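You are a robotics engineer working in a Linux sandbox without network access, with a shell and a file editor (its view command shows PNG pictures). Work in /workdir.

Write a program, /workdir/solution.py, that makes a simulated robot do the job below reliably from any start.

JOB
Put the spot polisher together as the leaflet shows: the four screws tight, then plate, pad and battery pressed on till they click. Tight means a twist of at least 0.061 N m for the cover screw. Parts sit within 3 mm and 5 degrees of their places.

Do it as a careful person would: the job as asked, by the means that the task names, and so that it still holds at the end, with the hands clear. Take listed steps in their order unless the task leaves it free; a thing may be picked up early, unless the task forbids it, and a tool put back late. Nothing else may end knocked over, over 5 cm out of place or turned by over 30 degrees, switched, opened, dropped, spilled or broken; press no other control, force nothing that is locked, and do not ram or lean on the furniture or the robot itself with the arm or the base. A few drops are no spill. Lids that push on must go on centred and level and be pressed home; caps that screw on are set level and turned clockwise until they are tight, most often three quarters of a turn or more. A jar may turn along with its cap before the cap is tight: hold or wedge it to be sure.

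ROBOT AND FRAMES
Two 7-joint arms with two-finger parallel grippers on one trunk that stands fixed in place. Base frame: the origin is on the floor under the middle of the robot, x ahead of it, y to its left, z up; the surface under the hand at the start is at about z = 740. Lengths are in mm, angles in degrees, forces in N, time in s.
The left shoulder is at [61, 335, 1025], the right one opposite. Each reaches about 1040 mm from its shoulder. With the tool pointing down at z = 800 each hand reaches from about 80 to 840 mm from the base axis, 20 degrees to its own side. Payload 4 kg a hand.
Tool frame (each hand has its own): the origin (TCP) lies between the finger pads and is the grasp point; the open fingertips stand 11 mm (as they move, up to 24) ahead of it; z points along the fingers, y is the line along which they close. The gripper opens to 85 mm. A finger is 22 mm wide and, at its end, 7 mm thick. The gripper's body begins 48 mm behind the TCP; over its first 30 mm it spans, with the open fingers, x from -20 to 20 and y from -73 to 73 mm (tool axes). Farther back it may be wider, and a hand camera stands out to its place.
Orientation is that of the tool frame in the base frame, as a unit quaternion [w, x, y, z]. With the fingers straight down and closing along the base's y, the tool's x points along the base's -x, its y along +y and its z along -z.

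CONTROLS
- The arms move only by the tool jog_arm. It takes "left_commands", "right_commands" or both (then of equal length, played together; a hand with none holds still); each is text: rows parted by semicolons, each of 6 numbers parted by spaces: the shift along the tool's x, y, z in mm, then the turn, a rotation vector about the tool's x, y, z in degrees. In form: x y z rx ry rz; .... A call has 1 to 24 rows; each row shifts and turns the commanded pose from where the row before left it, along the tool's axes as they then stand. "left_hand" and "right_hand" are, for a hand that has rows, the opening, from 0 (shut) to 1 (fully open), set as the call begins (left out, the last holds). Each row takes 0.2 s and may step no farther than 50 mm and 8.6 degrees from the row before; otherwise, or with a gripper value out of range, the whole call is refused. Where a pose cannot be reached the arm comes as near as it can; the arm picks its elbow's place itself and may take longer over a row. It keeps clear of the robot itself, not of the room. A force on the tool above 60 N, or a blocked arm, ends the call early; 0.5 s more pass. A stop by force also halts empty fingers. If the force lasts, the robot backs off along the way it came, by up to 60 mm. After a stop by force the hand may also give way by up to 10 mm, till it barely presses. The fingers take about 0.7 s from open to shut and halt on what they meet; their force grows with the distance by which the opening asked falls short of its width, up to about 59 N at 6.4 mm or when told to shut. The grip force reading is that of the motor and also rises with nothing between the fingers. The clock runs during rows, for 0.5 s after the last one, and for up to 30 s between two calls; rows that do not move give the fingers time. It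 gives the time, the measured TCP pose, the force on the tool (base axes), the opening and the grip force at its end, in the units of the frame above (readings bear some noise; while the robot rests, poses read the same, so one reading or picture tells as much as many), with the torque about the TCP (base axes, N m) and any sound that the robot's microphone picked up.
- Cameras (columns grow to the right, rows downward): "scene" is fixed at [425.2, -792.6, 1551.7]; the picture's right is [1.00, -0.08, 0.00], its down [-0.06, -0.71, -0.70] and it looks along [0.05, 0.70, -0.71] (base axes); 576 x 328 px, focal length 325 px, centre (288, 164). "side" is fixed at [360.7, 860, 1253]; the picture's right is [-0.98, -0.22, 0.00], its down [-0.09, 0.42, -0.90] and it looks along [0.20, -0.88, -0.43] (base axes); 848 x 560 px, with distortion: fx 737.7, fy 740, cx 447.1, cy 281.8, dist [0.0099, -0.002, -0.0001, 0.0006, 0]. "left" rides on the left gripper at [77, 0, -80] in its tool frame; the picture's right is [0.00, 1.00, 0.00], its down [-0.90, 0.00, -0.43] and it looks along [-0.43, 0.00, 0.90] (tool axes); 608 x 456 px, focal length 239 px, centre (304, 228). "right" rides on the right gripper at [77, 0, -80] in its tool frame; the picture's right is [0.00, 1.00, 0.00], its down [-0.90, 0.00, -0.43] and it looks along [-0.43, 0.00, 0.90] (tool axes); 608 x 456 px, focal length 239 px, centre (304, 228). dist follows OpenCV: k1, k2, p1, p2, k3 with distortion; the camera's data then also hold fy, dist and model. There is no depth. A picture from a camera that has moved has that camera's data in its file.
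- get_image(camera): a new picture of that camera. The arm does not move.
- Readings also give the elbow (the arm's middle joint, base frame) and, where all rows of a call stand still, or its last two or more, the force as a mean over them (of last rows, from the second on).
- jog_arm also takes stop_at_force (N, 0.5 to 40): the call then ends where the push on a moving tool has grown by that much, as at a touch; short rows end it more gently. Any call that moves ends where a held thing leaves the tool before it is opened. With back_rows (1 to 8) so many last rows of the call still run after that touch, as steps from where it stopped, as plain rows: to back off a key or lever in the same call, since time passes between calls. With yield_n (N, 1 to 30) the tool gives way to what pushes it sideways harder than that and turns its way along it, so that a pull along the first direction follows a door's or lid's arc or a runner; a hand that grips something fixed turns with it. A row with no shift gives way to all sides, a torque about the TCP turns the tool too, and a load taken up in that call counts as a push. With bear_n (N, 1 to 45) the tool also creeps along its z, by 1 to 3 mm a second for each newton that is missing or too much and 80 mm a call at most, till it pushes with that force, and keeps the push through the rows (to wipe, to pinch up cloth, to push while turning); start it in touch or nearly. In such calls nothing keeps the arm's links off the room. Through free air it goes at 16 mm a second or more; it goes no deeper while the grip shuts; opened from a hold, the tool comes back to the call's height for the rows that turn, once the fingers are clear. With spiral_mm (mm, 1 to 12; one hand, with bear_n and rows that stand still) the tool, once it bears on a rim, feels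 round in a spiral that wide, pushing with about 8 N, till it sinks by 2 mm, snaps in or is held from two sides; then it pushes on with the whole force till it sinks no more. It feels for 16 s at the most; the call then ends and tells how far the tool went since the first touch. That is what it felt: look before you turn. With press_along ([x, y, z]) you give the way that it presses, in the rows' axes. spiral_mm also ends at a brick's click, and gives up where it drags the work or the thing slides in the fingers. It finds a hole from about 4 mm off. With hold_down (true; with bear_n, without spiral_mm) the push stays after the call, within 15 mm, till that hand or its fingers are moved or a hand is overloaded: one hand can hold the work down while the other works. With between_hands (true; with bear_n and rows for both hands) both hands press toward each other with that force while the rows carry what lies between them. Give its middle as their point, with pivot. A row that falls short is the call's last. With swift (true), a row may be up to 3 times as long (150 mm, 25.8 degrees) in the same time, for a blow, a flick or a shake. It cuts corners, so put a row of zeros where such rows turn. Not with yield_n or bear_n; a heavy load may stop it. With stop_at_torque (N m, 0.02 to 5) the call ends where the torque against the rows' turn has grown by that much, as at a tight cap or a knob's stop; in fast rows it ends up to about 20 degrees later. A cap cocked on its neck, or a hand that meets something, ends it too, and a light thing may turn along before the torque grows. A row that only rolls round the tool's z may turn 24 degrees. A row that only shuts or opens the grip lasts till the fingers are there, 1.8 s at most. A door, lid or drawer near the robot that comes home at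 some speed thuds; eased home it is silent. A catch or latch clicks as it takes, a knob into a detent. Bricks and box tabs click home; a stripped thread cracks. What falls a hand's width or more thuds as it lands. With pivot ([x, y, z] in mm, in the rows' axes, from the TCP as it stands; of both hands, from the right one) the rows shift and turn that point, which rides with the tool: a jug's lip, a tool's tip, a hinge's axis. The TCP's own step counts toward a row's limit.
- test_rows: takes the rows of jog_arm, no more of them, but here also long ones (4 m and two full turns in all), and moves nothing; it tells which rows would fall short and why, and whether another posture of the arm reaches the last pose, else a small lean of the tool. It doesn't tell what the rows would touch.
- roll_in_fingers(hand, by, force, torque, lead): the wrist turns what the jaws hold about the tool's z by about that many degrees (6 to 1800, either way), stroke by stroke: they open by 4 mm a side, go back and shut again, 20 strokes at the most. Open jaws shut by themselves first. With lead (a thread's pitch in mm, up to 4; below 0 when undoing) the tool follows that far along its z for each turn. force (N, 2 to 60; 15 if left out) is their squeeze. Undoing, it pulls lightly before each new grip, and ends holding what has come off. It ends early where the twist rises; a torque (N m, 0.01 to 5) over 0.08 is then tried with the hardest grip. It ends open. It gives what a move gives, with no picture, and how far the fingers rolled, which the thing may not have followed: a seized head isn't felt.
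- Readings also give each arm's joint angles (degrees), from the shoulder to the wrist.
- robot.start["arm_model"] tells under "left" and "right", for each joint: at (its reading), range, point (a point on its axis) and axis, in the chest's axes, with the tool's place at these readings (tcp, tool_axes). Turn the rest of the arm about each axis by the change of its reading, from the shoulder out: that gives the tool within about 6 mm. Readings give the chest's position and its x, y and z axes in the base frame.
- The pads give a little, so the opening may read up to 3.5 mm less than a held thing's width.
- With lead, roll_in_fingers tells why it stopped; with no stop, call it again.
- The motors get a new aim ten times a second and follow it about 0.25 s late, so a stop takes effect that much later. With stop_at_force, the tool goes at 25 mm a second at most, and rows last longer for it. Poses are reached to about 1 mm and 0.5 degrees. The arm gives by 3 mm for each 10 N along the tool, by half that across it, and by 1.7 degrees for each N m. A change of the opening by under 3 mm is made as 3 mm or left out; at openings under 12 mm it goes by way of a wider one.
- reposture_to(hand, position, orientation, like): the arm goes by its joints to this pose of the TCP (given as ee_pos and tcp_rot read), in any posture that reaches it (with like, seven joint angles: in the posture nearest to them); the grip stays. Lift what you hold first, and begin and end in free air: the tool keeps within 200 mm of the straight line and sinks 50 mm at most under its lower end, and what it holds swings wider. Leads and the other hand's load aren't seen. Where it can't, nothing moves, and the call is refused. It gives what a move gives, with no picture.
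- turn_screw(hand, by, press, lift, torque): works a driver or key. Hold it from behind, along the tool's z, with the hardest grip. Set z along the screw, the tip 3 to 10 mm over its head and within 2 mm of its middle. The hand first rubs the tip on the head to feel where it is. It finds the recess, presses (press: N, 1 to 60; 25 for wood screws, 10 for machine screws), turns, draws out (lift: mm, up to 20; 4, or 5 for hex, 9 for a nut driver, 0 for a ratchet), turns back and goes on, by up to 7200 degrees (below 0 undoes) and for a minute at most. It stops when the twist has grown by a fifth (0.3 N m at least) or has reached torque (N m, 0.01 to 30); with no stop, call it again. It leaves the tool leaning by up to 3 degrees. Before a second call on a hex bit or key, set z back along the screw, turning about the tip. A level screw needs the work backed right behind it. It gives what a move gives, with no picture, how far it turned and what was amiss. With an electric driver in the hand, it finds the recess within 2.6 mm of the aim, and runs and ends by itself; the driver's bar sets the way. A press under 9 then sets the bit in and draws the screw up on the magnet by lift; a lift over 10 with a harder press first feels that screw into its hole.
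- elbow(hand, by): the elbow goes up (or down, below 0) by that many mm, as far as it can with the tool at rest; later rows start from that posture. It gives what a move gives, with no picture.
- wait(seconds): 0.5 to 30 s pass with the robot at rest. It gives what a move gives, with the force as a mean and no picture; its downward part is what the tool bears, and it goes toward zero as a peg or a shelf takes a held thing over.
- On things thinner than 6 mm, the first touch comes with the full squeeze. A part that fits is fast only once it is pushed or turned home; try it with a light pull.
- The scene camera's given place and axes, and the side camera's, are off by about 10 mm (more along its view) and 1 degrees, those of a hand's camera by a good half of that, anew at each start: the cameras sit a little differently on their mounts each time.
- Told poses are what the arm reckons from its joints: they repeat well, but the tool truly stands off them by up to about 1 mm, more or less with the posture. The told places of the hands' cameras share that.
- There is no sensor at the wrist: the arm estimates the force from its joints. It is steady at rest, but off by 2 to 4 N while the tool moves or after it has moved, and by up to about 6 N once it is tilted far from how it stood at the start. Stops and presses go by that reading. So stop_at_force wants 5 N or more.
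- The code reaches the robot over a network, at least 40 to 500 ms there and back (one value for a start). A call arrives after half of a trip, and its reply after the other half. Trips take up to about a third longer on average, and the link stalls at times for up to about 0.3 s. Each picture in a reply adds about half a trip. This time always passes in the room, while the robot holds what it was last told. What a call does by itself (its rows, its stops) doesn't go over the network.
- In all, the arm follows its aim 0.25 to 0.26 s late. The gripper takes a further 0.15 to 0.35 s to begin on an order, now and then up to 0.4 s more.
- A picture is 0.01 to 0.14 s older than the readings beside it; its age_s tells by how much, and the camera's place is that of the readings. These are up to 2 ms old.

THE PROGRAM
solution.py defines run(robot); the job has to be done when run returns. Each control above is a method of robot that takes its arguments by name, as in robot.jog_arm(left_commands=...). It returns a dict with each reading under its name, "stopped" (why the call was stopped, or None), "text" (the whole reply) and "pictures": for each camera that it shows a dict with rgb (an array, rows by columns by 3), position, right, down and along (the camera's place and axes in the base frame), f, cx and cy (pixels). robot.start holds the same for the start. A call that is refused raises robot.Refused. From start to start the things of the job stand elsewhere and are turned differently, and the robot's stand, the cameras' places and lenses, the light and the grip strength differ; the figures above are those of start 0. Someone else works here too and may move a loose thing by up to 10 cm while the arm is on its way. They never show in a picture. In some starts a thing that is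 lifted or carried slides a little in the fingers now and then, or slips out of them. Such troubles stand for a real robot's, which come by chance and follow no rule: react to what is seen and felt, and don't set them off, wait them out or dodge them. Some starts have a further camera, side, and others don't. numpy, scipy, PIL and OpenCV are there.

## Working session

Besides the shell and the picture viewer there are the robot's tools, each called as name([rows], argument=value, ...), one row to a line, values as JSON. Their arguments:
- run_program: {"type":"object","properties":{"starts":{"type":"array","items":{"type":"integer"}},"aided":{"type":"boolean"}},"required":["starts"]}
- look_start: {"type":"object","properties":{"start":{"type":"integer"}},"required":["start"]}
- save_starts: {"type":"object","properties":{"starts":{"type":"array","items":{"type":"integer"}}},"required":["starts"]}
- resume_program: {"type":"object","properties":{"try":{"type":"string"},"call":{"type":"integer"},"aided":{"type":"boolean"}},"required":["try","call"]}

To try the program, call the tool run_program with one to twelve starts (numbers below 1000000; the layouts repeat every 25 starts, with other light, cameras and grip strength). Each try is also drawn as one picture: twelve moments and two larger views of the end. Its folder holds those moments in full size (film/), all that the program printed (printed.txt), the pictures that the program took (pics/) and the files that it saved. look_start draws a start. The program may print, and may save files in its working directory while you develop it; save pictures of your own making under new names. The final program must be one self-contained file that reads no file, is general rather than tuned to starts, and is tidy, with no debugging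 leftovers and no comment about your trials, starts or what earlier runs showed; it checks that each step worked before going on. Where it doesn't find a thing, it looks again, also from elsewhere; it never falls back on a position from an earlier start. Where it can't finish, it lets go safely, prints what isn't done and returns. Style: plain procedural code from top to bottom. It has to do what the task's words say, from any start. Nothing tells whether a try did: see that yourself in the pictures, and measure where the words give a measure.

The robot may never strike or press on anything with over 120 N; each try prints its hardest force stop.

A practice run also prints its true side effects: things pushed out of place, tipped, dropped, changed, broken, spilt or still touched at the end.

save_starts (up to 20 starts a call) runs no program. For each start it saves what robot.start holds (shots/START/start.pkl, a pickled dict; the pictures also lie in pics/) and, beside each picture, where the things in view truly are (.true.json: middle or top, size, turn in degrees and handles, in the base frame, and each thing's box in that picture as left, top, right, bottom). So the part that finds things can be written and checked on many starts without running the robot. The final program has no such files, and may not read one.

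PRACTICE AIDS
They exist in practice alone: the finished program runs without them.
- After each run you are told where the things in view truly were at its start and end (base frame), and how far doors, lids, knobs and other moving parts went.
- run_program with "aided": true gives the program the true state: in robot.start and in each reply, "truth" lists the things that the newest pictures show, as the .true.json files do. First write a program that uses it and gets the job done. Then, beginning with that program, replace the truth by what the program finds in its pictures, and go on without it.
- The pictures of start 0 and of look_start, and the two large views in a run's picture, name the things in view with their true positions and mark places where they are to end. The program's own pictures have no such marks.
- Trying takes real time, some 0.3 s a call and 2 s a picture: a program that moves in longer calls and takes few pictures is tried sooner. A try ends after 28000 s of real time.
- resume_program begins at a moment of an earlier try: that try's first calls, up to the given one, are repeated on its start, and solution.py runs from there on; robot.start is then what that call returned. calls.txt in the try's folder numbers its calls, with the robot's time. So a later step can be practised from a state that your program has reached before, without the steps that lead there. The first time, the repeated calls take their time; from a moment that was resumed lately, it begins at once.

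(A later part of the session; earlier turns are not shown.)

```bash
cd /workdir; cat src/45_ways.py src/50_plan.py
```

```text
# ---------------------------------------------------------------- getting about

def roof(things, margin):
    """The relief of the things, and of those that went missing, widened on all sides by a margin."""
    size = 2 * int(margin / 2) + 1
    return cv2.dilate(relief(things + S["missed"]), cv2.getStructuringElement(cv2.MORPH_ELLIPSE, (size, size)))


def rise_needed(T, points, ceiling):
    points = carry(T, points)
    return max(0.0, (ceiling[cells(points)] + 12 - points[:, 2]).max())


def within_reach(hand, T):
    """The pose, drawn in toward the shoulder if the arm would be overstretched."""
    span = T[:3, 3] - 309.5 * T[:3, 2] - S["shoulder"][hand]
    spare = np.sqrt(729 ** 2 - span[2] ** 2) - norm(span[:2])
    return shift(*unit(span[:2]) * min(spare, 0)) @ T


def reposture(hand, T, angles):
    x, y, z, w = Rotation.from_matrix(T[:3, :3]).as_quat()
    reply = call("reposture_to", hand=hand, position=T[:3, 3].tolist(), orientation=[w, x, y, z], like=angles.tolist())
    S["aim"][hand] = where(hand)
    arrive(hand, reply)


def unwind(hand):
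    """Lifts an arm whose shoulder or wrist has turned over, or is at a stop, and parks it in its usual posture."""
    angles, usual = np.array(S["reading"][hand + "_joint angles"]), np.array([0, 25, 0, 85, 0, 70, 0.0])
    if min(angles[1], angles[5]) < 0 or np.abs(angles).max() > 174.3:
        for height in 920, 1000, 1260 + FOREARM_TO_TCP * S["aim"][hand][2, 2]:
            move(hand, [within_reach(hand, shift(z=max(0, height - S["aim"][hand][2, 3])) @ S["aim"][hand])])
        angles = np.array(S["reading"][hand + "_joint angles"])
        if angles[5] < 0 or np.abs(angles[4:]).max() > 165:
            for step in np.linspace(angles, np.r_[angles[:4], usual[4:]], 6)[1:]:
                reposture(hand, joint_pose(hand, step), step)
        reposture(hand, PARKING[hand], usual)


def travel(hand, target, width=None):
    """Takes the hand, and what it holds, to a pose: straight up, over what lies between, and straight down."""
    other = HANDS[hand == "left"]
    if other in S["busy"] and target is not PARKING[hand]:
        travel(other, PARKING[other])
        S["busy"].remove(other)
    S["busy"].add(hand)
    unwind(hand)
    held = S["held"] if S["held"] and S["held"]["hand"] == hand else None
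    points = [gripper(round(w))["skin"] for w in (opening(hand), width) if w is not None]
    if held:
        points.append(carry(inv(held["hold"]), shape_of(held["name"])["skin"]))
    ceiling, points = roof(all_but(held and held["name"]), 22), np.vstack(points)
    if norm((target - S["aim"][hand])[:2, 3]) > 25:
        ceiling = np.maximum(ceiling, S["table"] + (35 if held else 80))
    poses = [S["aim"][hand], *way(hand, S["aim"][hand], target)]
    own = np.array([T[2, 3] for T in poses])
    needs = np.array([rise_needed(T, points, ceiling) for T in poses])
    heights = np.pad(np.where(needs > 0, own + needs, 0), 1)
    heights = np.maximum(own, np.max([heights[:-2], heights[1:-1], heights[2:]], axis=0))
    heights = np.minimum(np.maximum.accumulate(heights), np.maximum.accumulate(heights[::-1])[::-1])
    stops = [within_reach(hand, shift(z=z - T[2, 3]) @ T) for T, z in zip(poses, heights)] + [target]
    if width is not None and needs[0] > 0:
        arrive(hand, move(hand, stops[:1]))
    arrive(hand, move(hand, stops, 48, width, rests=2))
    resync(hand, where(hand))


def arrive(hand, reply):
    """Checks that a move ended where it should, and that what the hand held is still there."""
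    held = S["held"]
    if held and held["hand"] == hand:
        thing = S["things"][held["name"]]
        thing["pose"] = where(hand) @ inv(held["hold"])
        if opening(hand) < min(0.45 * held["width"], held["width"] - 3) or S["reading"][hand + "_grip_force"] < 2:
            thing["pose"] = rest(thing["shape"], thing["pose"][None], relief(all_but(held["name"])))[0]
            S["held"] = None
            raise Trouble("the %s slipped out" % held["name"])
    if reply["stopped"]:
        raise Trouble("the %s arm was stopped: %s" % (hand, reply["stopped"]))


PARKING = {hand: tool_pose((380, 500 * SIDE[hand], 1000), 20 * SIDE[hand]) for hand in HANDS}
STATIONS = [(480, 400, 0, 0), (690, 400, 0, 22), (720, 200, 0, 25), (680, 10, 0, 25), (500, 30, -50, 0), (470, 200, 0, 0)]


def look(hand):
    """A view from a hand's camera. The fixed things that it shows correct the hand's reckoning."""
    view = develop(hand, S["robot"].get_image(camera=hand)["pictures"][hand], where(hand), opening(hand))
    resync(hand, view["tool"])
    if S["things"]:
        reckoned = view["pose"]
        view["pose"] = shift(*-S["offset"][hand]) @ reckoned
        adjust([(view, S["things"][name]) for name in FIXTURES[:3]], [(view, [0.8, 0.8, 0.6, 0, 0, 0])], all_but(), (4, 2, 1.5, 1.5))
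        change = shift(*(view["pose"] - reckoned)[:3, 3])
        S["offset"][hand], S["aim"][hand] = carry(change, S["offset"][hand]), change @ S["aim"][hand]
        view["tool"] = view["gripper"]["pose"] = change @ view["tool"]
    return view


def survey(height, aside=0):
    """Views of the whole table from both hands."""
    views = []
    for hand in HANDS:
        for x, y, yaw, lean in STATIONS:
            travel(hand, tool_pose((x - aside, SIDE[hand] * (y + aside), height), SIDE[hand] * yaw, lean), 85)
            views.append(look(hand))
    return views


def viewpoint(hand, points, bearing, others, ceiling):
    """A handy pose from which the camera sees most of the points, from the side that the bearing names if it can."""
    point, choices = points.mean(axis=0), []
    for slant, distance, yaw, lean in itertools.product((36, 22, 8), (150, 190, 240), range(-120, 121, 30), (0, 15, 30, 45)):
        T = tool_pose((0, 0, 0), yaw, lean)
        eye = point + distance * (turn(z=bearing) @ turn(y=slant))[:3, 2]
        T[:3, 3] = eye - carry(T, MOUNT[:3, 3])
        x, y, z = carry(inv(T @ MOUNT), point)
        if abs(x) < 0.8 * z and -0.5 * z < y < 0.1 * z:
            choices.append((strain(hand, T) + (36 - slant) / 12 + distance / 50 + apart(T, S["aim"][hand])[1] / 60, T, eye))
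    for cost, T, eye in sorted(choices, key=lambda choice: choice[0]):
        if np.isfinite(cost) and not rise_needed(T, gripper(85)["skin"], ceiling) and hidden(points, eye, others).mean() < 0.45:
            return T


def nearer_hand(point):
    if len(S["busy"]) == 1 and norm((point - S["shoulder"][min(S["busy"])])[:2]) < 640:
        return min(S["busy"])
    return HANDS[int(point[1] < 0)]


def crown(thing):
    """Some points on the upper third of a thing."""
    points = carry(thing["pose"], thing["shape"]["skin"])
    points = points[points[:, 2] > points[:, 2].max() - 0.35 * np.ptp(points[:, 2])]
    return points[::len(points) // 30 + 1] + UP


def look_around(points, but=None):
    """Close views of some points from three sides."""
    hand, views, ceiling = nearer_hand(points[0]), [], roof(all_but(), 22)
    start = heading((S["aim"][hand] @ MOUNT)[:3, 3] - points[0])
    for bearing in start + np.array([0, 120, 240]):
        T = viewpoint(hand, points, bearing, all_but(but), ceiling)
        if T is not None:
            travel(hand, T, 85)
            views.append(look(hand))
    return views


def cocked(views, shape, poses):
    """The pose, among these and any near them, that agrees best with the views; it need not rest on anything."""
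    for reach in 4, 4, 2.5, 1.5, 1:
        poses = np.vstack([poses, shake(shape, np.repeat(poses, 40, axis=0), reach, True)])
        poses = poses[np.argsort(-glance(views, shape, poses, reach / 3))[:15]]
    return poses[0]


def recognise(name, views, known):
    """The part as close views show it best: near where it was known to be, or else farther off."""
    shape, others = known["shape"], all_but(name)
    for view in views:
        backdrop(view, others)
    raised = np.array([shift(z=rise) @ known["pose"] for rise in np.arange(0, 26, 1.5)])
    starts = raised[sorted({0, np.argmax(glance(views, shape, raised, 1))})]
    best = max((settle(views, dict(known, pose=pose), others) for pose in starts), key=lambda thing: thing["merit"])
    if known.get("placed"):
        other = settle(views, dict(known, pose=cocked(views, shape, raised)), others)
        best = other if other["merit"] > best["merit"] + 0.04 else best
        best["merit"] += 0.12
    place = middle(known)[:2]
    for reach, tumbled in (15, False), (25, True), (200, False), (200, True):
        if reach < 100 or best["merit"] < GOOD:
            found = find(name, views, (place, np.full(2, reach)), tumbled)
            if found and found["merit"] > max(best["merit"] + (0.04 if tumbled else 0.01), GOOD * (reach > 100)):
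                best = found
    return best


def nooks():
    """Places beside and within the fixed things that are hard to see from afar."""
    return [carry(S["things"][name]["pose"], [spot]) for name, spot in (
        ("block", (0, -35, 24)), ("block", (-60, 20, 5)), ("body", (70, -200, 5)), ("body", (70, -30, 5)), ("body", (0, 0, 130)),
        ("body", (-70, -30, 5)), ("body", (-70, -220, 5)))]


def locate(name):
    """Brings a part's pose up to date from close by. One that isn't where it was is looked for everywhere."""
    hunts = [lambda: survey(950, 0), *(functools.partial(look_around, spot) for spot in nooks()), lambda: survey(920, 50)]
    if name not in S["things"]:
        hunts.insert(0, hunts.pop(1))
    for least, hunt in (FAIR, None), *itertools.product((FAIR, POOR), hunts):
        if hunt:
            take_stock(hunt(), [name], least)
        for _ in range(3):
            known = S["things"].get(name)
            if not known:
                break
            views = look_around(crown(known), name)
            found = recognise(name, views, known) if views else None
            S["missed"].append(S["things"].pop(name))
            if found and found["merit"] > least:
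                S["things"][name] = found
                if norm(middle(found) - middle(known)) < 20:
                    return S["missed"].clear()
    raise Lost("the %s is nowhere to be seen" % name)


# ---------------------------------------------------------------- choosing a grasp

BACK_OFF = 35.0
STEEPEST = 61.0
SPINS = {spin: turn(z=spin) for spin in range(-360, 360, 15)}


def seats(name):
    """The free places where a part comes to rest on the polisher, before it is pressed home or screwed in."""
    shape = shape_of(name)
    poses = [S["things"]["body"]["pose"] @ shift(*place, shape.get("click", 0)) @ shape["seat"] for place in shape.get("places", [(0, 0)])]
    return [P for P in poses if not any(thing["shape"] is shape and norm((middle(thing) - P[:3, 3])[:2]) < 3 for thing in all_but(name))]


def holds(shape):
    """The ways to hold a shape, apart from the side they come from: each with its tool pose in the shape's frame."""
    if "holds" not in shape:
        shape["holds"] = []
        for line in shape["grips"]:
            width = shape.get("soft", line["width"])
            points, tip = gripper(round(line["width"] + 3))["skin"] + (0, 0, 1), tip_reach(width)
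            points = points[points[:, 2] > -60]
            for height, pitch, side, depth in itertools.product(line["heights"], range(-180, 180, 10), (0, -5, 5, -8.5, 8.5),
                                                                (1, 2, 3, 4.5, 6.5, 9, 14)):
                T = shift(0, line["offset"], height) @ DOWN @ turn(y=pitch) @ shift(side, 0, depth - tip)
                stretch = carry(inv(T), np.linspace(line["low"], line["high"], 60)[:, None] * UP)
                touch = np.mean((np.abs(stretch[:, 0]) < 10.2) & (stretch[:, 2] < tip - 1.2) & (stretch[:, 2] > tip - 36))
                touch *= line["high"] - line["low"]
                if touch > 2.2 and gap(dict(shape=shape, pose=inv(SPINS[line["spins"][0]] @ T)), points, 1).min() > 0.7:
                    lever = norm(carry(inv(T), shape["middle"])[[0, 2]] - (0, tip - 8))
                    cost = 9 / min(touch, 14) + abs(side) / 15 + min(abs(pitch), 90) / 60 + lever / 60 + (line["width"] < 6)
                    cost += max(0, 3 - depth) * (line["width"] < 9)
                    shape["holds"].append(dict(pose=T, cost=cost, spins=line["spins"], span=line["width"], width=width))
    return shape["holds"]


def clamps(thing, widest):
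    """Rough holds across a thing from any side; they serve only to bring it into the open."""
    skin, found = carry(thing["pose"], thing["shape"]["skin"]), []
    for yaw, lean, side in itertools.product(range(0, 360, 15), (0, 20, 40), (0, -4, 4, -7, 7)):
        T = tool_pose(middle(thing), yaw, lean) @ shift(x=side)
        local = carry(inv(T), skin)
        local = local[np.abs(local[:, 0]) < 11]
        span = np.ptp(local[:, 1])
        if span < min(widest, 74):
            ends = [local[np.abs(local[:, 1] - end) < 0.4].mean(axis=0) for end in (local[:, 1].min(), local[:, 1].max())]
            G = T @ shift(0, local[:, 1].min() + span / 2, 3 + span / 8 - tip_reach(span))
            G[2, 3] += max(0, S["table"] + 1.2 - carry(G, gripper(round(span))["skin"])[:, 2].min())
            if all(z < tip_reach(span) - 0.5 for _, _, z in carry(inv(G) @ T, ends)):
                askew = angle_between(ends[1] - ends[0], np.eye(3)[1])
                found.append(dict(pose=inv(thing["pose"]) @ G, cost=6 + askew / 30 + abs(side) / 7 + lean / 20 + span / 25,
                                  spins=[0], span=span, width=thing["shape"].get("soft", span), rough=True))
    return found


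def room_for(name, margin=0.0):
    return all_but(name), roof(all_but(name), 8), margin


def crowding(poses, width, room):
    """The cost of having the gripper at these poses: it grows near things, and is infinite where they collide."""
    others, ceiling, margin = room
    points = np.vstack([carry(T, gripper(round(width))["skin"]) for T in poses])
    low = points[:, 2].min() - S["table"]
    points, nearest = points[points[:, 2] < ceiling[cells(points)] + 6], 6.0
    for thing in others:
        if len(points) and low > 0.4 and nearest >= 0.6:
            nearest = min(nearest, gap(thing, points, 7).min() - margin)
    return np.inf if low <= 0.4 or nearest < 0.6 else 0.3 / min(low, 3) + 1.5 / nearest - 0.35


def retreat(T):
    """The way by which the open hand comes to a grasp and leaves it."""
    back = T @ shift(z=-BACK_OFF)
    return [T, T @ shift(z=-BACK_OFF / 4), T @ shift(z=-BACK_OFF / 2), back, shift(z=25) @ back, shift(z=60) @ back]


def clearing(T, hold, room, plays):
    """The cost of a grasp at T, coming, lifting and going, and how far to open the fingers for it."""
    widths = [min(85, max(13, hold["span"] + play)) for play in plays]
    if not np.isfinite(crowding([T], widths[-1], room)):
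        return np.inf, None
    more, width = min((crowding(retreat(T), w, room) + 4 / (w - hold["span"]), w) for w in widths)
    return more + crowding([shift(z=z) @ T for z in (0, 8, 20, 45)], hold["width"], room), width


def effort(hand, T):
    lean = angle_between(T[:3, 2], -UP)
    if lean > STEEPEST or not np.isfinite(strain(hand, shift(z=50) @ T)):
        return np.inf
    return strain(hand, T) + (lean / 60) ** 2


def seatings(name, grip_pose):
    """The poses in which a part may be let go on the polisher: on its seat, or so little above that it slides there."""
    turns, drops = min(shape_of(name)["turns"], 12), shape_of(name).get("drops", [0])
    if grip_pose[2, 2] > -np.cos(np.radians(STEEPEST)):
        return []
    return [(0.3 * (drop - drops[0]), P @ shift(z=drop) @ SPINS[360 * k // turns])
            for P in seats(name) for drop in drops for k in range(turns)]


def elbow_room(name, height):
    """For each cell: how far it is from the nearest other thing that reaches above the height."""
    return 2 * cv2.distanceTransform(np.uint8(relief(all_but(name)) < height), cv2.DIST_L2, 5)


def laid(shape, poses, spot):
    """The poses, moved so that the shape rests on the table at the spot."""
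    poses[:, :2, 3] = spot - poses[:, :2, :3] @ shape["middle"]
    return rest(shape, poses, np.full((500, 700), S["table"] + 0.5))


def free_spots(name):
    """Clear spots on the table that both hands reach, the roomiest first."""
    clear, found = elbow_room(name, S["table"] + 2), []
    for y in -140, 0, 140:
        spots = np.array(list(itertools.product(range(440, 531, 10), range(y - 60, y + 61, 10))), float)
        found.append(spots[np.argmax(np.minimum(clear[cells(spots)], 100) - 0.1 * norm(spots - (470, y)))])
    found.sort(key=lambda spot: -clear[cells(spot)])
    return found[:1] + [spot for spot in found[1:] if clear[cells(spot)] > shape_of(name)["size"].max() / 2 + 30]


def outlook(name, spot, ends):
    """For each way in which a part's axis may point at the spot: the cost of taking it from there to its seat."""
    shape = shape_of(name)
    poses = laid(shape, np.array([SPINS[yaw] @ turn(y=shape["lies"][0]) for yaw in range(0, 360, 30)]), spot)
    poses = poses[:12 if shape["lies"][0] else 1]
    return np.resize([min(15, best_grasp(name, spun(shape, P), holds(shape), seatings, ends)["cost"]) for P in poses], 12)


def stagings(name, grip_pose, spots):
    """Poses in which a held part may be set down, costed by how ill it then lies for the next grasp."""
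    shape, found = shape_of(name), []
    amiss = {lean: abs(angle_between((tool_pose((0, 0, 0), 0, lean) @ inv(grip_pose))[:3, 2], UP) - shape["lies"][0])
             for lean in range(-60, 61, 10)}
    for (spot, costs), lean in itertools.product(spots, sorted(amiss, key=amiss.get)[:4]):
        poses = laid(shape, np.array([tool_pose((0, 0, 0), yaw, lean) @ inv(grip_pose) for yaw in range(0, 360, 30)]), spot)
        found += [(amiss[lean] / 10 + costs[round(heading(P[:3, 2]) / 30) % 12] + norm(P[:2, 2]) + P[0, 2], P) for P in poses]
    return found


def cheapest(hand, hold, grip_pose, choices, room):
    """Of some (cost, pose) choices for leaving a part, the best once reach and room are counted in."""
    best = dict(cost=np.inf)
    for cost, P in sorted(((cost + effort(hand, P @ grip_pose), P) for cost, P in choices), key=lambda choice: choice[0]):
        if cost + 0.6 < best["cost"]:
            more, width = clearing(P @ grip_pose, hold, room, (12, 6))
            if cost + more < best["cost"]:
                best = dict(cost=cost + more, goal=P, release=width)
    return best


def spun(shape, pose):
    """The pose, with a round shape turned about its own axis so that its x rises as steeply as it can."""
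    return pose @ turn(z=heading(pose[2])) if shape["turns"] > 4 and abs(pose[2, 2]) < 0.99 else pose


def best_grasp(name, pose, choices, goals, ends, shunned=(), margin=0.8):
    """The cheapest way to take a part by one of the holds and leave it in one of the poses that goals gives.

    ends keeps what was found out about leaving it."""
    room, picks, best = room_for(name), [], dict(cost=np.inf)
    for hold in choices:
        poses = pose @ np.array([SPINS[spin] for spin in hold["spins"]]) @ hold["pose"]
        usable = (poses[:, 2, 2] < -np.cos(np.radians(STEEPEST))) & (np.abs(poses[:, 2, 1]) < 0.66)
        usable &= poses[:, 2, 3] + poses[:, 2, 2] * tip_reach(hold["width"]) - 9.5 * np.abs(poses[:, 2, 0]) > S["table"]
        picks += [(hold["cost"] + 4 * T[2, 1] ** 2, hold, spin, T) for spin, T, ok in zip(hold["spins"], poses, usable) if ok]
    for first, hold, spin, T in sorted(picks, key=lambda pick: pick[0]):
        cleared, grip_pose = None, SPINS[spin] @ hold["pose"]
        for hand in HANDS if first + 1.2 < best["cost"] else ():
            key = hand, id(hold), spin * (shape_of(name)["turns"] < 5)
            cost = first + effort(hand, T) + sum(2 for h, other in shunned if h == hand and apart(other, T)[1] < 25)
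            if cost + 0.5 + ends.get(key, dict(cost=0.7))["cost"] >= best["cost"]:
                continue
            more, width = cleared = cleared or clearing(T, hold, (*room[:2], margin), (20, 12, 6))
            if key not in ends and cost + more + 0.7 < best["cost"]:
                ends[key] = cheapest(hand, hold, grip_pose, goals(name, grip_pose), room)
            if key in ends and cost + more + ends[key]["cost"] < best["cost"]:
                best = hold | ends[key] | dict(name=name, hand=hand, hold=grip_pose, opening=width, cost=cost + more + ends[key]["cost"])
    return best


def plan(name, shunned, bold):
    """The best way to take a part to its seat, or else to a place where it can be taken better; None if there is none.

    A bold plan lets the fingers graze what is beside the part, and may take a long part by its ends."""
    thing, ends, margin = S["things"][name], {}, -1.0 if bold else 0.8
    shape = thing["shape"]
    thing["pose"] = spun(shape, thing["pose"])
    grasp = dict(best_grasp(name, thing["pose"], holds(shape), seatings, ends, shunned, margin), final=True)
    if name in SCREWS and tilt(thing) > 6 and middle(thing)[2] > S["table"] + 30:
        grasp["cost"] += 20  # a screw that was taken from a perch sits askew in the fingers
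    if grasp["cost"] > 10:
        spots = [(spot, outlook(name, spot, ends) + 0.3 * k) for k, spot in enumerate(free_spots(name))]
        choices = holds(shape) + clamps(thing, np.inf if bold else 1.6 * np.median(shape["size"]))
        staged = best_grasp(name, thing["pose"], choices, functools.partial(stagings, spots=spots), {}, shunned, margin)
        if staged["cost"] - 2 < grasp["cost"]:
            grasp = dict(staged, final=False)
    return grasp if np.isfinite(grasp["cost"]) else None


def plan_shove(name, drift):
    """A hand, and the poses between which its shut fingers push or drag a hemmed-in part toward more room; or None.

    drift is the way in which it was last shoved."""
    thing, room, choices = S["things"][name], room_for(name, 0.3), []
    skin = carry(thing["pose"], thing["shape"]["skin"])
    floor, peak = skin[:, 2].min(), skin[skin[:, 2] > skin[:, 2].max() - 0.7].mean(axis=0)
    clear, headroom, alone = elbow_room(name, floor + 2.5), elbow_room(name, floor + 60), ([thing], roof([thing], 8))
    for bearing in range(0, 360, 15):
        step, across = SPINS[bearing][:3, :2].T
        spare = np.minimum([clear[cells(skin + length * step)].min() for length in range(0, 160, 12)], 30)
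        free = np.cumprod(spare >= spare[0] - 2)
        gain = (spare[3] + (spare * free).mean()) / 5 + min(headroom[cells(peak + 90 * step)], 90) / 25 + step @ drift
        behind = middle(thing) + (((skin - middle(thing)) @ step).min() - 16) * step
        touches = [((*behind[:2], floor + 1.2 + abs(lean) / 6 + abs(roll) / 8), lean, roll, False)
                   for lean, roll in ((0, 0), (6, 0), (-6, 0), (15, 0), (30, 0), (0, 20), (0, -20))]
        touches += [(peak - 3.5 * UP, lean, 0, True) for lean in (0, -6)]
        for yaw, (place, lean, roll, on_top) in itertools.product((0, 90, 180, 270), touches if free[3] else []):
            T = tool_pose(place, bearing + yaw, lean) @ turn(x=roll) @ shift(z=-tip_reach(0))
            cost, hand = min((effort(hand, T) + effort(hand, shift(*45 * step) @ T), hand) for hand in HANDS)
            cost += 5 * on_top + step[0] / 2 - gain
            sides = np.arange(-12, 13, 1.5) * ((0.7 if yaw % 180 else 0.45) if on_top else 1) if np.isfinite(cost) else []
            choices += [(cost + abs(side) / 6, hand, shift(*side * across) @ T, step, on_top) for side in sides]
    for _, hand, T, step, on_top in sorted(choices, key=lambda choice: choice[0]):
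        poses = [shift(*length * step + rise * UP) @ T for length in (0, 15, 30, 45) for rise in (0, 30)]
        if all(np.isfinite(crowding(part, 0, room)) for part in (poses[:1], poses)):
            meets = np.isinf(crowding(poses[::2], 0, (*alone, -1.5)))
            if meets and (on_top or np.isfinite(crowding(poses[:2], 0, (*alone, 0)))):
                return hand, poses[0], poses[-2]
    return None
```

```bash
cd /workdir; cat src/60_work.py; cat dev/log.py dev/build.py
```

```text
# ---------------------------------------------------------------- taking and placing

TOUCH = 9.0
ADVANCE = 0.8 / 3


def withdraw(hand, width=None):
    """Opens the fingers if asked, and backs the hand out along them."""
    if width is not None:
        S["held"] = None
        stay(hand, width)
    move(hand, [S["aim"][hand] @ shift(z=-BACK_OFF)], 12, rests=2)
    resync(hand, where(hand))


def touch_table(hand, thing, T):
    """Rests fingertips that are close above the table on it, which fixes how deep they take a thing that lies there.

    Gives their pose in the thing's frame."""
    height = carry(T, lift(corners(11, 11), tip_reach(8)))[:, 2].min() - S["table"]
    sunk = S["table"] - carry(thing["pose"], thing["shape"]["skin"])[:, 2].min()
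    if height + sunk < 1.2 and abs(sunk) < 1.2:
        move(hand, [shift(z=-height - 2.5) @ T], 1.5, rests=2)
        T = shift(z=-height - sunk) @ T
    return inv(thing["pose"]) @ T


def take(grasp):
    name, hand = grasp["name"], grasp["hand"]
    thing = S["things"][name]
    travel(hand, thing["pose"] @ grasp["hold"] @ shift(z=-BACK_OFF), grasp["opening"])
    view, others = look(hand), all_but(name)
    adjust([(view, thing)], [(thing, [0.8, 0.8, 0.2, 0.2, 0.2, 1.5])], others, (3, 2, 1.5))
    backdrop(view, others)
    evidence = max(merit([view], thing["shape"], thing["pose"]), clarity([view], thing, others))
    if evidence < POOR and len(seen_edges(view, thing, others)) > 30:
        raise Trouble("the %s is no longer where it was" % name)
    T = thing["pose"] @ grasp["hold"]
    move(hand, [T @ shift(z=-20), T], 10, rests=2, stop_at_force=TOUCH)
    short = carry(inv(T), S["aim"][hand][:3, 3])
    if norm(short) > 2:
        withdraw(hand)
        raise Trouble("the fingers met something on their way to the %s" % name)
    T = T @ shift(short[0], 0, short[2])
    hold = touch_table(hand, thing, T) if name in SCREWS else inv(thing["pose"]) @ T
    stay(hand, thing["shape"].get("soft", 0))
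    if not (opening(hand) > 3 if "rough" in grasp else -3.5 < opening(hand) - grasp["width"] < 2 + 3 * ("soft" in thing["shape"])):
        withdraw(hand, grasp["opening"])
        raise Trouble("the fingers did not close on the %s as they should" % name)
    S["held"] = dict(hand=hand, name=name, hold=hold, width=opening(hand))
    arrive(hand, move(hand, [shift(z=25) @ S["aim"][hand]], 8, rests=1))
    resync(hand, where(hand))


def hover(goal):
    """Brings the held part over its goal, just clear of what is there. Gives the height."""
    hand, name, hold = (S["held"][key] for key in ("hand", "name", "hold"))
    points = np.vstack([gripper(round(opening(hand)))["skin"], carry(inv(hold), shape_of(name)["skin"])])
    rise = max(12.0, rise_needed(goal @ hold, points, roof(all_but(name), 8)) - 3)
    travel(hand, shift(z=rise) @ goal @ hold)
    return rise


def check_hold():
    """Finds from a picture how the hand stands to the polisher, and how the part sits in the fingers."""
    hand, name, hold = (S["held"][key] for key in ("hand", "name", "hold"))
    view, shape, others, fits = look(hand), shape_of(name), all_but(name), []
    if "soft" in shape:
        return
    for twist in range(-12, 13, 4) if shape["turns"] == 4 else [0]:
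        thing = dict(shape=shape, pose=view["tool"] @ inv(hold) @ turn(z=twist),
                     grip=view["tool"] @ shift(z=tip_reach(opening(hand)) - 5))
        adjust([(view, thing)], [(thing, [0.6, 0.2, 0.4, 0.3, 1, 2])], others, (3, 2, 1.5, 1.5))
        fits.append((clarity([view], thing, others) - abs(twist) / 200, thing["pose"]))
    S["held"]["hold"] = inv(max(fits, key=lambda fit: fit[0])[1]) @ view["tool"]


def lower(goal, rise, further):
    """Lowers the held part to its goal till it touches. Gives how far above the goal it stays."""
    hand, T = S["held"]["hand"], goal @ S["held"]["hold"]
    move(hand, [shift(z=rise - 5) @ T, shift(z=-further) @ T], 10, rests=2, stop_at_force=TOUCH)
    return where(hand)[2, 3] - T[2, 3]


def approach(hand, T, width):
    """Brings the empty fingers just above a pose. Gives the force that the arm reads there, in free air."""
    travel(hand, shift(z=20) @ T, width)
    look(hand)
    return np.array(move(hand, [shift(z=4) @ T], rests=3)[hand + "_mean force"])


def bear_down(hand, T, zero, depth, hardest=52):
    """Pushes straight down from T, harder and harder, till something clicks. Gives the aims on the way."""
    trail = [T, shift(z=-2) @ T]
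    while not S["clicked"] and len(trail) < 30:
        reply = jog(hand, trail[-1:] * 3)
        force, astray = reply[hand + "_mean force"] - zero, (where(hand) - T)[:3, 3]
        if reply["stopped"]:
            return [S["aim"][hand]]
        if force[2] > hardest or astray[2] < -depth:
            return trail
        trail.append(shift(*0.12 * force[:2] - 0.6 * astray[:2], -3 if force[2] < hardest - 10 else -1.5) @ trail[-1])
    return trail[:-1]


def peck(goal, rise):
    """Tries a screw's tip on the spots round its hole, without dragging it. Gives whether it went in."""
    hand, T = S["held"]["hand"], goal @ S["held"]["hold"]
    entered = T[2, 3] - goal[2, 3] + S["things"]["cover"]["pose"][2, 3] + 1.5
    for spot in (0, 0), (1.8, 0), (-1.8, 0), (0, 1.6), (0, -1.6), (3.2, 0), (-3.2, 0):
        aim = shift(*carry(turn(z=heading(T[:3, 0])), (*spot, 0))) @ T
        move(hand, [shift(z=rise - 4) @ aim])
        move(hand, [aim], 1.5, rests=2, stop_at_force=TOUCH)
        if where(hand)[2, 3] < entered:
            return True
        arrive(hand, move(hand, [shift(z=rise) @ aim], 10, rests=2))
        look(hand)
    return False


def ease(goal, rise, may_feel):
    """Lowers a part onto its seat, feeling round for it if it catches. Gives whether it got there."""
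    hand, shape, T = S["held"]["hand"], shape_of(S["held"]["name"]), goal @ S["held"]["hold"]
    zero = np.array(S["reading"][hand + "_force"])
    high = lower(goal, rise, 0 if "drops" in shape else 2)
    if high > 1.3 and may_feel and "soft" not in shape:
        stay(hand, rows=3, bear_n=8, spiral_mm=3, press_along=(-T[2, :3]).tolist())
        high = where(hand)[2, 3] - T[2, 3] - 0.5
    if high > 1.3 and not S["clicked"] and "soft" not in shape:
        arrive(hand, move(hand, [shift(z=rise) @ T], 10, rests=2))
        resync(hand, where(hand))
        return False
    if "tippy" in shape:
        bear_down(hand, T, zero, shape["click"] + 2)
        move(hand, [shift(z=where(hand)[2, 3] - T[2, 3] + 1) @ T], 8, rests=1)
    return True


def insert(grasp):
    """Puts the held part on its seat."""
    name, hand, goal = grasp["name"], grasp["hand"], grasp["goal"]
    shape = shape_of(name)
    for may_feel in [False] if name in SCREWS else ["click" not in shape, True]:
        rise = hover(goal)
        check_hold()
        T = goal @ S["held"]["hold"]
        if not np.isfinite(strain(hand, T)) or apart(T, goal @ grasp["hold"])[1] > 15:
            break
        if peck(goal, rise) if name in SCREWS else ease(goal, rise, may_feel):
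            sunk = goal[2, 3] - seats(name)[0][2, 3] + S["clicked"] * shape.get("click", 0)
            S["things"][name].update(pose=shift(z=-sunk) @ goal, placed=True)
            return
    raise Trouble("the %s does not go onto its seat" % name)


def set_down(goal, width):
    hand, name = S["held"]["hand"], S["held"]["name"]
    lower(goal, hover(goal), 1)
    S["things"][name]["pose"] = goal
    withdraw(hand, width)


def unload():
    """Puts down, at a clear spot, a part that could not be seated."""
    if S["held"]:
        hand, name, hold, width = (S["held"][key] for key in ("hand", "name", "hold", "width"))
        span = max(width, shape_of(name)["grips"][0]["width"] * ("soft" in shape_of(name)))
        choices = stagings(name, hold, [(spot, np.zeros(12)) for spot in free_spots(name)])
        choices = [(cost + rise, shift(z=rise) @ P) for cost, P in choices for rise in (0, 2, 6)]
        end = cheapest(hand, dict(span=span, width=width), hold, choices, room_for(name))
        if not np.isfinite(end["cost"]):
            raise Lost("there is nowhere to put the %s down" % name)
        set_down(end["goal"], end["release"])


def shove(hand, start, end):
    travel(hand, shift(z=25) @ start, 0)
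    look(hand)
    move(hand, [start], 10, rests=2, stop_at_force=TOUCH)
    if where(hand)[2, 3] < start[2, 3] + 4:
        move(hand, [end], 10, stop_at_force=1.5 * TOUCH)
    move(hand, [shift(z=30) @ S["aim"][hand]], 10, rests=2)
    resync(hand, where(hand))


# ---------------------------------------------------------------- the steps of the job

def seated(name):
    """Whether a part was seen on its seat. If so, its pose is set to that."""
    thing, shape = S["things"][name], shape_of(name)
    for P in seats(name):
        P = min((P @ turn(z=360 * k / shape["turns"]) for k in range(shape["turns"])), key=lambda Q: apart(Q, thing["pose"])[1])
        across = norm((middle(thing) - carry(P, shape["middle"]))[:2])
        above = carry(thing["pose"], shape["skin"])[:, 2].max() - P[2, 3] - shape["size"][2]
        sinks = shape.get("click", 0) + shape.get("thread", 0)
        if across < 2.2 and -2 - sinks < above < 1.8 and tilt(thing) < 6 and (shape["turns"] > 1 or apart(P, thing["pose"])[1] < 3.5):
            thing["pose"] = P
            return True
    return False


def mount(name, shunned):
    """Looks at a part and, unless it is seated, does the next thing that brings it there."""
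    locate(name)
    if seated(name):
        return True
    grasp = plan(name, shunned, False)
    drift = next((step for hand, step in shunned[::-1] if hand is None), np.zeros(3))
    push = plan_shove(name, drift) if not grasp and len(shunned) % 4 < 3 else None
    if push:
        shunned.append((None, unit((push[2] - push[1])[:3, 3])))
        shove(*push)
        return False
    grasp = grasp or plan(name, shunned, True)
    if not grasp:
        shunned.append((None, drift))
        raise Trouble("there is no way to get at the %s" % name)
    shunned.append((grasp["hand"], S["things"][name]["pose"] @ grasp["hold"]))
    S["clicked"] = False
    take(grasp)
    if grasp["final"]:
        insert(grasp)
        withdraw(grasp["hand"], grasp["release"])
    else:
        shunned.clear()
        set_down(grasp["goal"], grasp["release"])
    return False


def stroke(name, height, aside):
    """A hand and its poses for a third of a turn clockwise about a screw, at a height above the cover's underside."""
    place = np.r_[S["things"][name]["pose"][:2, 3], S["things"]["cover"]["pose"][2, 3] + height]
    inward, choices = heading(S["things"]["body"]["pose"][:3, 3] - place), []
    for hand, (facing, side) in itertools.product(HANDS, ((0, -aside), (180, aside))):
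        arc = [tool_pose(place, inward + facing + angle) @ shift(x=side) for angle in range(60, -61, -20)]
        choices.append((max(strain(hand, T) for T in arc) - 0.3 * (hand in S["busy"]), hand, arc))
    return min(choices, key=lambda choice: choice[0])[1:]


def twirl(name, strokes):
    """Turns a screw by the sides of its head. Gives the force of the grip for each stroke that kept it."""
    hand, arc = stroke(name, 6.7 + tip_reach(8), 6)
    travel(hand, shift(z=25) @ arc[3], 14)
    look(hand)
    reply = move(hand, [shift(z=15) @ arc[3], arc[3]], 10, stop_at_force=TOUCH)
    if reply["stopped"] and where(hand)[2, 3] > arc[3][2, 3] + 1.5:
        withdraw(hand)
        raise Trouble("the fingers met something on their way to %s" % name)
    jog(hand, arc[2::-1], swift=True)
    grips = []
    while len(grips) < strokes and not jog(hand, [S["aim"][hand], *arc[1:]], 0, swift=True)["stopped"] and opening(hand) > 6:
        grips.append(S["reading"][hand + "_grip_force"])
        if jog(hand, [S["aim"][hand], *arc[-2::-1]], 13, swift=True)["stopped"]:
            break
        if apart(where(hand), S["aim"][hand])[0] > 1.2:
            resync(hand, where(hand))
            move(hand, arc[:1])
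    withdraw(hand, 13)
    return grips


def wring(name):
    """Twists a screw with the shut fingertips bearing on its head, which needs no strong grip."""
    hand, arc = stroke(name, 11 + tip_reach(0), 0)
    load = bear_down(hand, arc[0], approach(hand, arc[0], 0), 3, 44)[-1] @ inv(arc[0])
    for _ in range(3):
        arrive(hand, move(hand, [load @ arc[0], load @ arc[-1], shift(z=4) @ arc[-1], shift(z=4) @ arc[0]], 8))
    withdraw(hand)


def thread_left(name):
    """How far a screw's head still stands above the cover."""
    thing, others = S["things"][name], all_but(name)
    views = look_around(carry(thing["pose"], [(0, 0, 24)]), name)
    for view in views:
        backdrop(view, others)
    home = thing["pose"].copy()
    home[2, 3] = S["things"]["body"]["pose"][2, 3] + thing["shape"]["seat"][2, 3] - thing["shape"]["thread"]
    poses = np.array([shift(z=rise) @ home for rise in np.arange(-0.5, 8, 0.5)])
    thing["pose"] = poses[np.argmax(glance(views, thing["shape"], poses, 0.5))]
    adjust([(view, thing) for view in views], [(thing, [0.3, 0.3, 1, 0, 0, 0])], others, (2, 1.5, 1.5))
    return thing["pose"][2, 3] - home[2, 3]


def run_down(name, rounds):
    """Turns a screw in till its head is seen to lie on the cover. One that the fingers miss is put in anew."""
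    if rounds and not rounds[-1] and not mount(name, []):
        return False
    height = thread_left(name) if rounds and rounds[-1] else shape_of(name)["thread"]
    if height > 0.5:
        rounds.append(twirl(name, round(height / ADVANCE) + 1))
    return height <= 0.5


def tighten(name, grips):
    """Twists a screw that is down till the fingers have slid round its head for two turns.

    They slide at about 0.003 N m for each newton of their grip, or of their push on the head."""
    grips += twirl(name, 6 - len(grips))
    if len(grips) == 6 and min(grips[3:]) < 44:
        wring(name)
    return len(grips) == 6


def press(name, shunned):
    """Presses a seated part down with the fingertips, harder and harder, till it clicks."""
    if S["clicked"]:
        return mount(name, shunned) and S["clicked"]
    if shunned and not mount(name, shunned):
        return False
    thing = S["things"][name]
    width, top = thing["shape"]["press"]
    place = carry(thing["pose"], (0, 0, top + tip_reach(width)))
    hand, T = min(((hand, tool_pose(place, yaw)) for hand in HANDS for yaw in range(-90, 91, 30)), key=lambda choice: strain(*choice))
    trail = bear_down(hand, T, approach(hand, T, width), thing["shape"]["click"] + 6)
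    move(hand, [*trail[::-2], shift(z=25) @ T], rests=2)
    resync(hand, where(hand))
    shunned.append((hand, T))
    return False


def persist(step, name, tries):
    """Repeats a step till it has checked out."""
    notes = []
    for _ in range(tries):
        try:
            unload()
            if step(name, notes):
                return
        except Trouble as trouble:
            print("%s; trying again" % trouble)
    raise Lost("the work on the %s does not check out" % name)


def look_over(_, views):
    S["things"].clear()
    views += survey(950 - 3 * len(views) % 40, 5 * len(views) % 50)
    calibrate(S["first views"] + views)
    take_stock(S["first views"] + views, EASIEST_FIRST)
    return True


def begin(robot):
    S.clear()
    S.update(robot=robot, reading=dict(robot.start), rng=np.random.default_rng(0), table=740.0, things={}, missed=[],
             held=None, clicked=False, busy=set(HANDS), offset={hand: np.zeros(3) for hand in HANDS},
             shoulder={hand: np.array([61.0, 335.0 * SIDE[hand], 1025.0]) for hand in HANDS})
    pictures = robot.start["pictures"]
    S["aim"] = {hand: where(hand) for hand in HANDS}
    S["lens"] = {hand: dict(pose=inv(where(hand) @ MOUNT) @ told_pose(pictures[hand])) for hand in HANDS}
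    S["first views"] = [develop(hand, pictures[hand], where(hand), opening(hand)) for hand in HANDS]


def finish():
    """Leaves nothing in the fingers and both hands clear of the work."""
    for _ in range(3):
        try:
            unload()
            for hand in HANDS:
                travel(hand, PARKING[hand], 85)
            return
        except (Trouble, Lost) as trouble:
            print(trouble)


STEPS = [(look_over, "table", 3), *((mount, name, 14) for name in ("red bearing", "spindle", "cover", *SCREWS)),
         *((step, name, 10) for step in (run_down, tighten) for name in SCREWS),
         *((mount, name, 14) for name in ("blue bearing", "spacer", "counterweight", "shroud")),
         *((step, name, tries) for name in ("plate", "pad", "battery") for step, tries in ((mount, 14), (press, 8)))]


def run(robot):
    begin(robot)
    for number, step in enumerate(STEPS):
        try:
            persist(*step)
        except Lost as reason:
            print("Stopped: %s. Not done: %s." % (reason, ", ".join("%s %s" % (s.__name__, name) for s, name, _ in STEPS[number:])))
            break
    else:
        print("The spot polisher is assembled.")
    finish()


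# ================================================================ development logging
import pickle, os, time, traceback
np.set_printoptions(precision=1, suppress=True, linewidth=200)
D = dict(n=0, clock=0, truth=[], t0=time.time(), views=[], last={})
TRUE = {'red bearing': 'small red bearing', 'spindle': 'spindle gear', 'cover': 'gear cover', 'blue bearing': 'large blue bearing', 'spacer': 'spindle spacer',
        'counterweight': 'brass counterweight', 'shroud': 'head shroud', 'plate': 'backing plate', 'pad': 'spot pad', 'battery': 'slim battery pack'}
def log(*a): print('%4d %4.0f %4.0f' % (D['n'], D['clock'], time.time() - D['t0']), *a, file=open('log.txt', 'a'))
class Proxy:
    def __init__(self, robot): self.robot, self.start, self.Refused = robot, robot.start, robot.Refused
    def __getattr__(self, name):
        def f(**args):
            r = getattr(self.robot, name)(**args); D['n'] += 1; D['clock'] = r.get('clock', D['clock']); D['last'] = r
            if name == 'get_image' and D['clock'] > D.get('deadline', 1e9): D['deadline'] = 1e9; raise Lost('dev timeout')
            if r.get('truth') is not None and name == 'get_image': D['truth'] = r['truth']
            if name == 'jog_arm':
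                h = 'left' if 'left_commands' in args else 'right'; rows = np.array([x.split() for x in args[h + '_commands'].split(';')], float)
                print(D['n'], h, len(rows), rows.sum(0), {k: v for k, v in args.items() if 'commands' not in k}, 'aim0', S['aim'][h][:3, 3], '->', S['offset'][h] + r[h + '_ee_pos'], 'F', r[h + '_force'], 'w', r[h + '_grip_width'], r[h + '_grip_force'],
                      'J', np.round(r[h + '_joint angles']), (r['stopped'] or '')[:70], file=open('jogs.txt', 'a'))
            if name == 'reposture_to': log('      REPOSTURE', args['hand'], r['stopped'])
            if r.get('heard'): log('      heard', r['heard'])
            if r.get('stopped') and 'stop_at_force' not in args: log('      STOP', r['stopped'][:150])
            if 'out of reach' in r['text']: log('      REACH')
            if 'spiral_mm' in args: log('      spiral:', [l for l in r['text'].split('\n') if not l.startswith(('left', 'right', 'chest', 'clock', 'truth'))][:3])
            return r
        return f
def box_middle(thing):
    p = carry(thing['pose'], thing['shape']['skin']); return (p.min(0) + p.max(0)) / 2
def versus(name, thing):
    c = box_middle(thing); T = [t for t in D['truth'] if t['name'] == TRUE.get(name, 'cover screw')]
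    s = '%s tilt %.1f hd %.0f yaw %.1f' % (c, tilt(thing), heading(thing['pose'][:3, 2]), heading(thing['pose'][:3, 0]))
    if T:
        t = min(T, key=lambda t: norm(np.array(t['centre']) - c)); s += ' | err %s true tilt %s yaw %s' % (c - t['centre'], t['tilt'], t['yaw'])
    return s
def after(fn):
    def deco(hook):
        old = globals()[fn]
        def new(*a, **k):
            t = time.time(); r = old(*a, **k); D['dt'] = time.time() - t; hook(r, *a, **k); return r
        new.__name__ = fn; globals()[fn] = new
        for i, s in enumerate(STEPS):
            if s[0] is old: STEPS[i] = (new, *s[1:])
    return deco
def state():
    return dict({k: S[k] for k in ('table', 'clicked', 'held', 'busy', 'offset', 'lens', 'aim', 'reading')},
                things={k: t['pose'] for k, t in S['things'].items()}, call=D['n'])
@after('look')
def _(v, hand): pickle.dump(dict(state(), hand=hand, width=v['width'], pose=v['pose'], tool=v['tool'], f=v['f'], centre=v['centre'], truth=D['truth']), open('v%04d.pkl' % D['n'], 'wb'))
@after('take_stock')
def _(r, views, names, least=0):
    log('stock', 'table %.1f' % S['table'], 'H', S['things']['body']['pose'][:3, 3], 'missing', [n for n in names if n not in S['things']],
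        ' '.join('%.2f' % S['things'][n]['merit'] for n in names if n in S['things']), '%.0fs' % D['dt'])
@after('recognise')
def _(r, name, views, known): log('  seen', name, '%d views' % len(views), r and 'merit %.2f %s' % (r['merit'], versus(name, r)), '%.0fs' % D['dt'])
@after('seated')
def _(r, name): r and log('  SEATED', name)
@after('plan')
def _(p, name, shunned, bold):
    if not p: return log('  no plan')
    x = S['things'][name]; G = p['hold']; c = carry(inv(G), [0, 0, 20.5] if name in SCREWS else x['shape']['middle'])
    log('  plan %s%s w%.0f pitch%.0f lean%.0f x%.1f d%.1f o%.0f/%.0f c%.1f' % (p['hand'], '' if p['final'] else ' CLAMP' if 'rough' in p else ' STAGE', p['width'], np.degrees(np.arctan2(G[2, 0], -G[2, 2])),
        angle_between((x['pose'] @ G)[:3, 2], -UP), c[0], tip_reach(p['width']) - c[2], p['opening'], p['release'], p['cost']), p['goal'][:3, 3], '%.0fs' % D['dt'])
@after('shove')
def _(r, hand, a, b): log('  shoved', hand, a[:3, 3], b[:3, 3], S['aim'][hand][:3, 3])
@after('merit')
def _(r, *a): D['merit'] = r
@after('take')
def _(r, g): log('  took merit %.2f' % D['merit'], 'w', opening(g['hand']), 'g', S['reading'][g['hand'] + '_grip_force'], 'short', (inv(g['hold']) @ S['held']['hold'])[:3, 3], 'offset', S['offset'][g['hand']])
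_check_hold = check_hold
def check_hold():
    old = S['held']['hold']
    try: _check_hold()
    finally:
        h = S['held']; d = inv(h['hold']) @ old; x = dict(shape=shape_of(h['name']), pose=S['aim'][h['hand']] @ inv(h['hold'])); m = carry(inv(old), x['shape']['middle'])
        log('  hold', 'slid', carry(d, m) - m, rotvec(d), 'w', opening(h['hand']), 'g', S['reading'][h['hand'] + '_grip_force'], 'offset', S['offset'][h['hand']], versus(h['name'], x))
@after('lower')
def _(r, goal, rise, further):
    h = S['held']['hand']; log('  lower from %.0f high %.1f' % (rise, r), (where(h) - goal @ S['held']['hold'])[:2, 3], 'F', D['last'][h + '_force'], (D['last']['stopped'] or '')[:50])
@after('touch_table')
def _(r, hand, x, T): log('  touch planned %.1f' % (T - x['pose'] @ r)[2, 3], 'found', (where(hand) - x['pose'] @ r)[:3, 3], 'F', D['last'][hand + '_force'], 'offset', S['offset'][hand])
@after('peck')
def _(r, goal, rise): log('  pecked', r)
@after('move')
def _(r, hand, targets, stride=45, *a, **k):
    if stride == 1.5 and k.get('stop_at_force'): log('   peck high %.1f' % (where(hand) - targets[0])[2, 3], targets[0][:3, 3], (where(hand) - targets[0])[:2, 3], 'F', r[hand + '_force'], 'w', opening(hand), 'STOPF' * bool(r['stopped']))
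@after('thread_left')
def _(r, name): log('  thread left %.2f' % r, versus(name, S['things'][name]))
@after('twirl')
def _(r, name, n): look(min(S['busy'])); log('  twirled', len(r), 'of', n, 'grips', r and (min(r), max(r)), truth_yaw(name))
@after('wring')
def _(r, name): look(min(S['busy'])); log('  wrung', truth_yaw(name))
def truth_yaw(name):
    return [t['yaw'] for t in D['truth'] if t['name'] == 'cover screw' and norm((t['centre'] - middle(S['things'][name]))[:2]) < 5]
@after('jog')
def _(r, hand, poses, *a, **k):
    if any(f.name == 'bear_down' for f in traceback.extract_stack()[-4:-2]):
        log('    press aim', S['aim'][hand][:3, 3], 'at', where(hand)[:3, 3], 'F', r.get(hand + '_mean force'))
def print(*a, **k):
    import builtins
    if 'file' not in k: log('!!', *a)
    builtins.print(*a, **k)
_persist = persist
def persist(step, name, tries):
    log('==', step.__name__, name); pickle.dump(dict(state(), left=len(STEPS) - [s[:2] for s in STEPS].index((step, name))), open('s%04d.pkl' % D['n'], 'wb'))
    D['deadline'] = D['clock'] + (LIMIT if D['clock'] else 1e9); _persist(step, name, tries); D['deadline'] = 1e9
_run, _begin = run, begin
def begin(robot):
    if not RESUME: return _begin(robot)
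    d = pickle.load(open('/workdir/runs/' + RESUME, 'rb'))
    S.update(d, missed=[], robot=robot, rng=np.random.default_rng(0), shoulder={h: np.array([61.0, 335.0 * SIDE[h], 1025.0]) for h in HANDS},
             things={k: dict(shape=shape_of(k), pose=p) for k, p in d['things'].items()})
    D['n'] = d['call']; line = [l for l in open('/workdir/runs/' + RESUME.split('/')[0] + '/log.txt') if ' == ' in l and int(l.split()[0]) == d['call']][-1]
    del STEPS[:['%s %s' % (s[0].__name__, s[1]) for s in STEPS].index(line.split(' == ')[1].strip())]
    if UNTIL: del STEPS[[s[1] for s in STEPS].index(UNTIL):]
def run(robot):
    if UNTIL and not RESUME: del STEPS[[s[1] for s in STEPS].index(UNTIL):]
    if SKIP: STEPS[:] = [s for s in STEPS if s[0].__name__ not in SKIP and s[1].replace(' ', '') not in SKIP]
    try: _run(Proxy(robot))
    except Exception: log(traceback.format_exc()); raise
# usage: build.py [final] | [resume=RUN/sNNNN.pkl] [until=NAME] [extra dev files]
import sys,glob
a=dict(x.split('=') for x in sys.argv[1:] if '=' in x)
parts=sorted(glob.glob('/workdir/src/*.py'))+([] if 'final' in sys.argv else ['/workdir/dev/log.py'])+['/workdir/'+x for x in sys.argv[1:] if x.endswith('.py')]
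s=''.join(open(p).read() for p in parts)
if 'final' not in sys.argv: s+='\nRESUME,UNTIL,LIMIT,SKIP=%r,%r,%s,%r\n'%(a.get('resume'),a.get('until'),a.get('limit',400),a.get('skip','').split(','))
compile(s,'solution.py','exec'); open('/workdir/solution.py','w').write(s)
```

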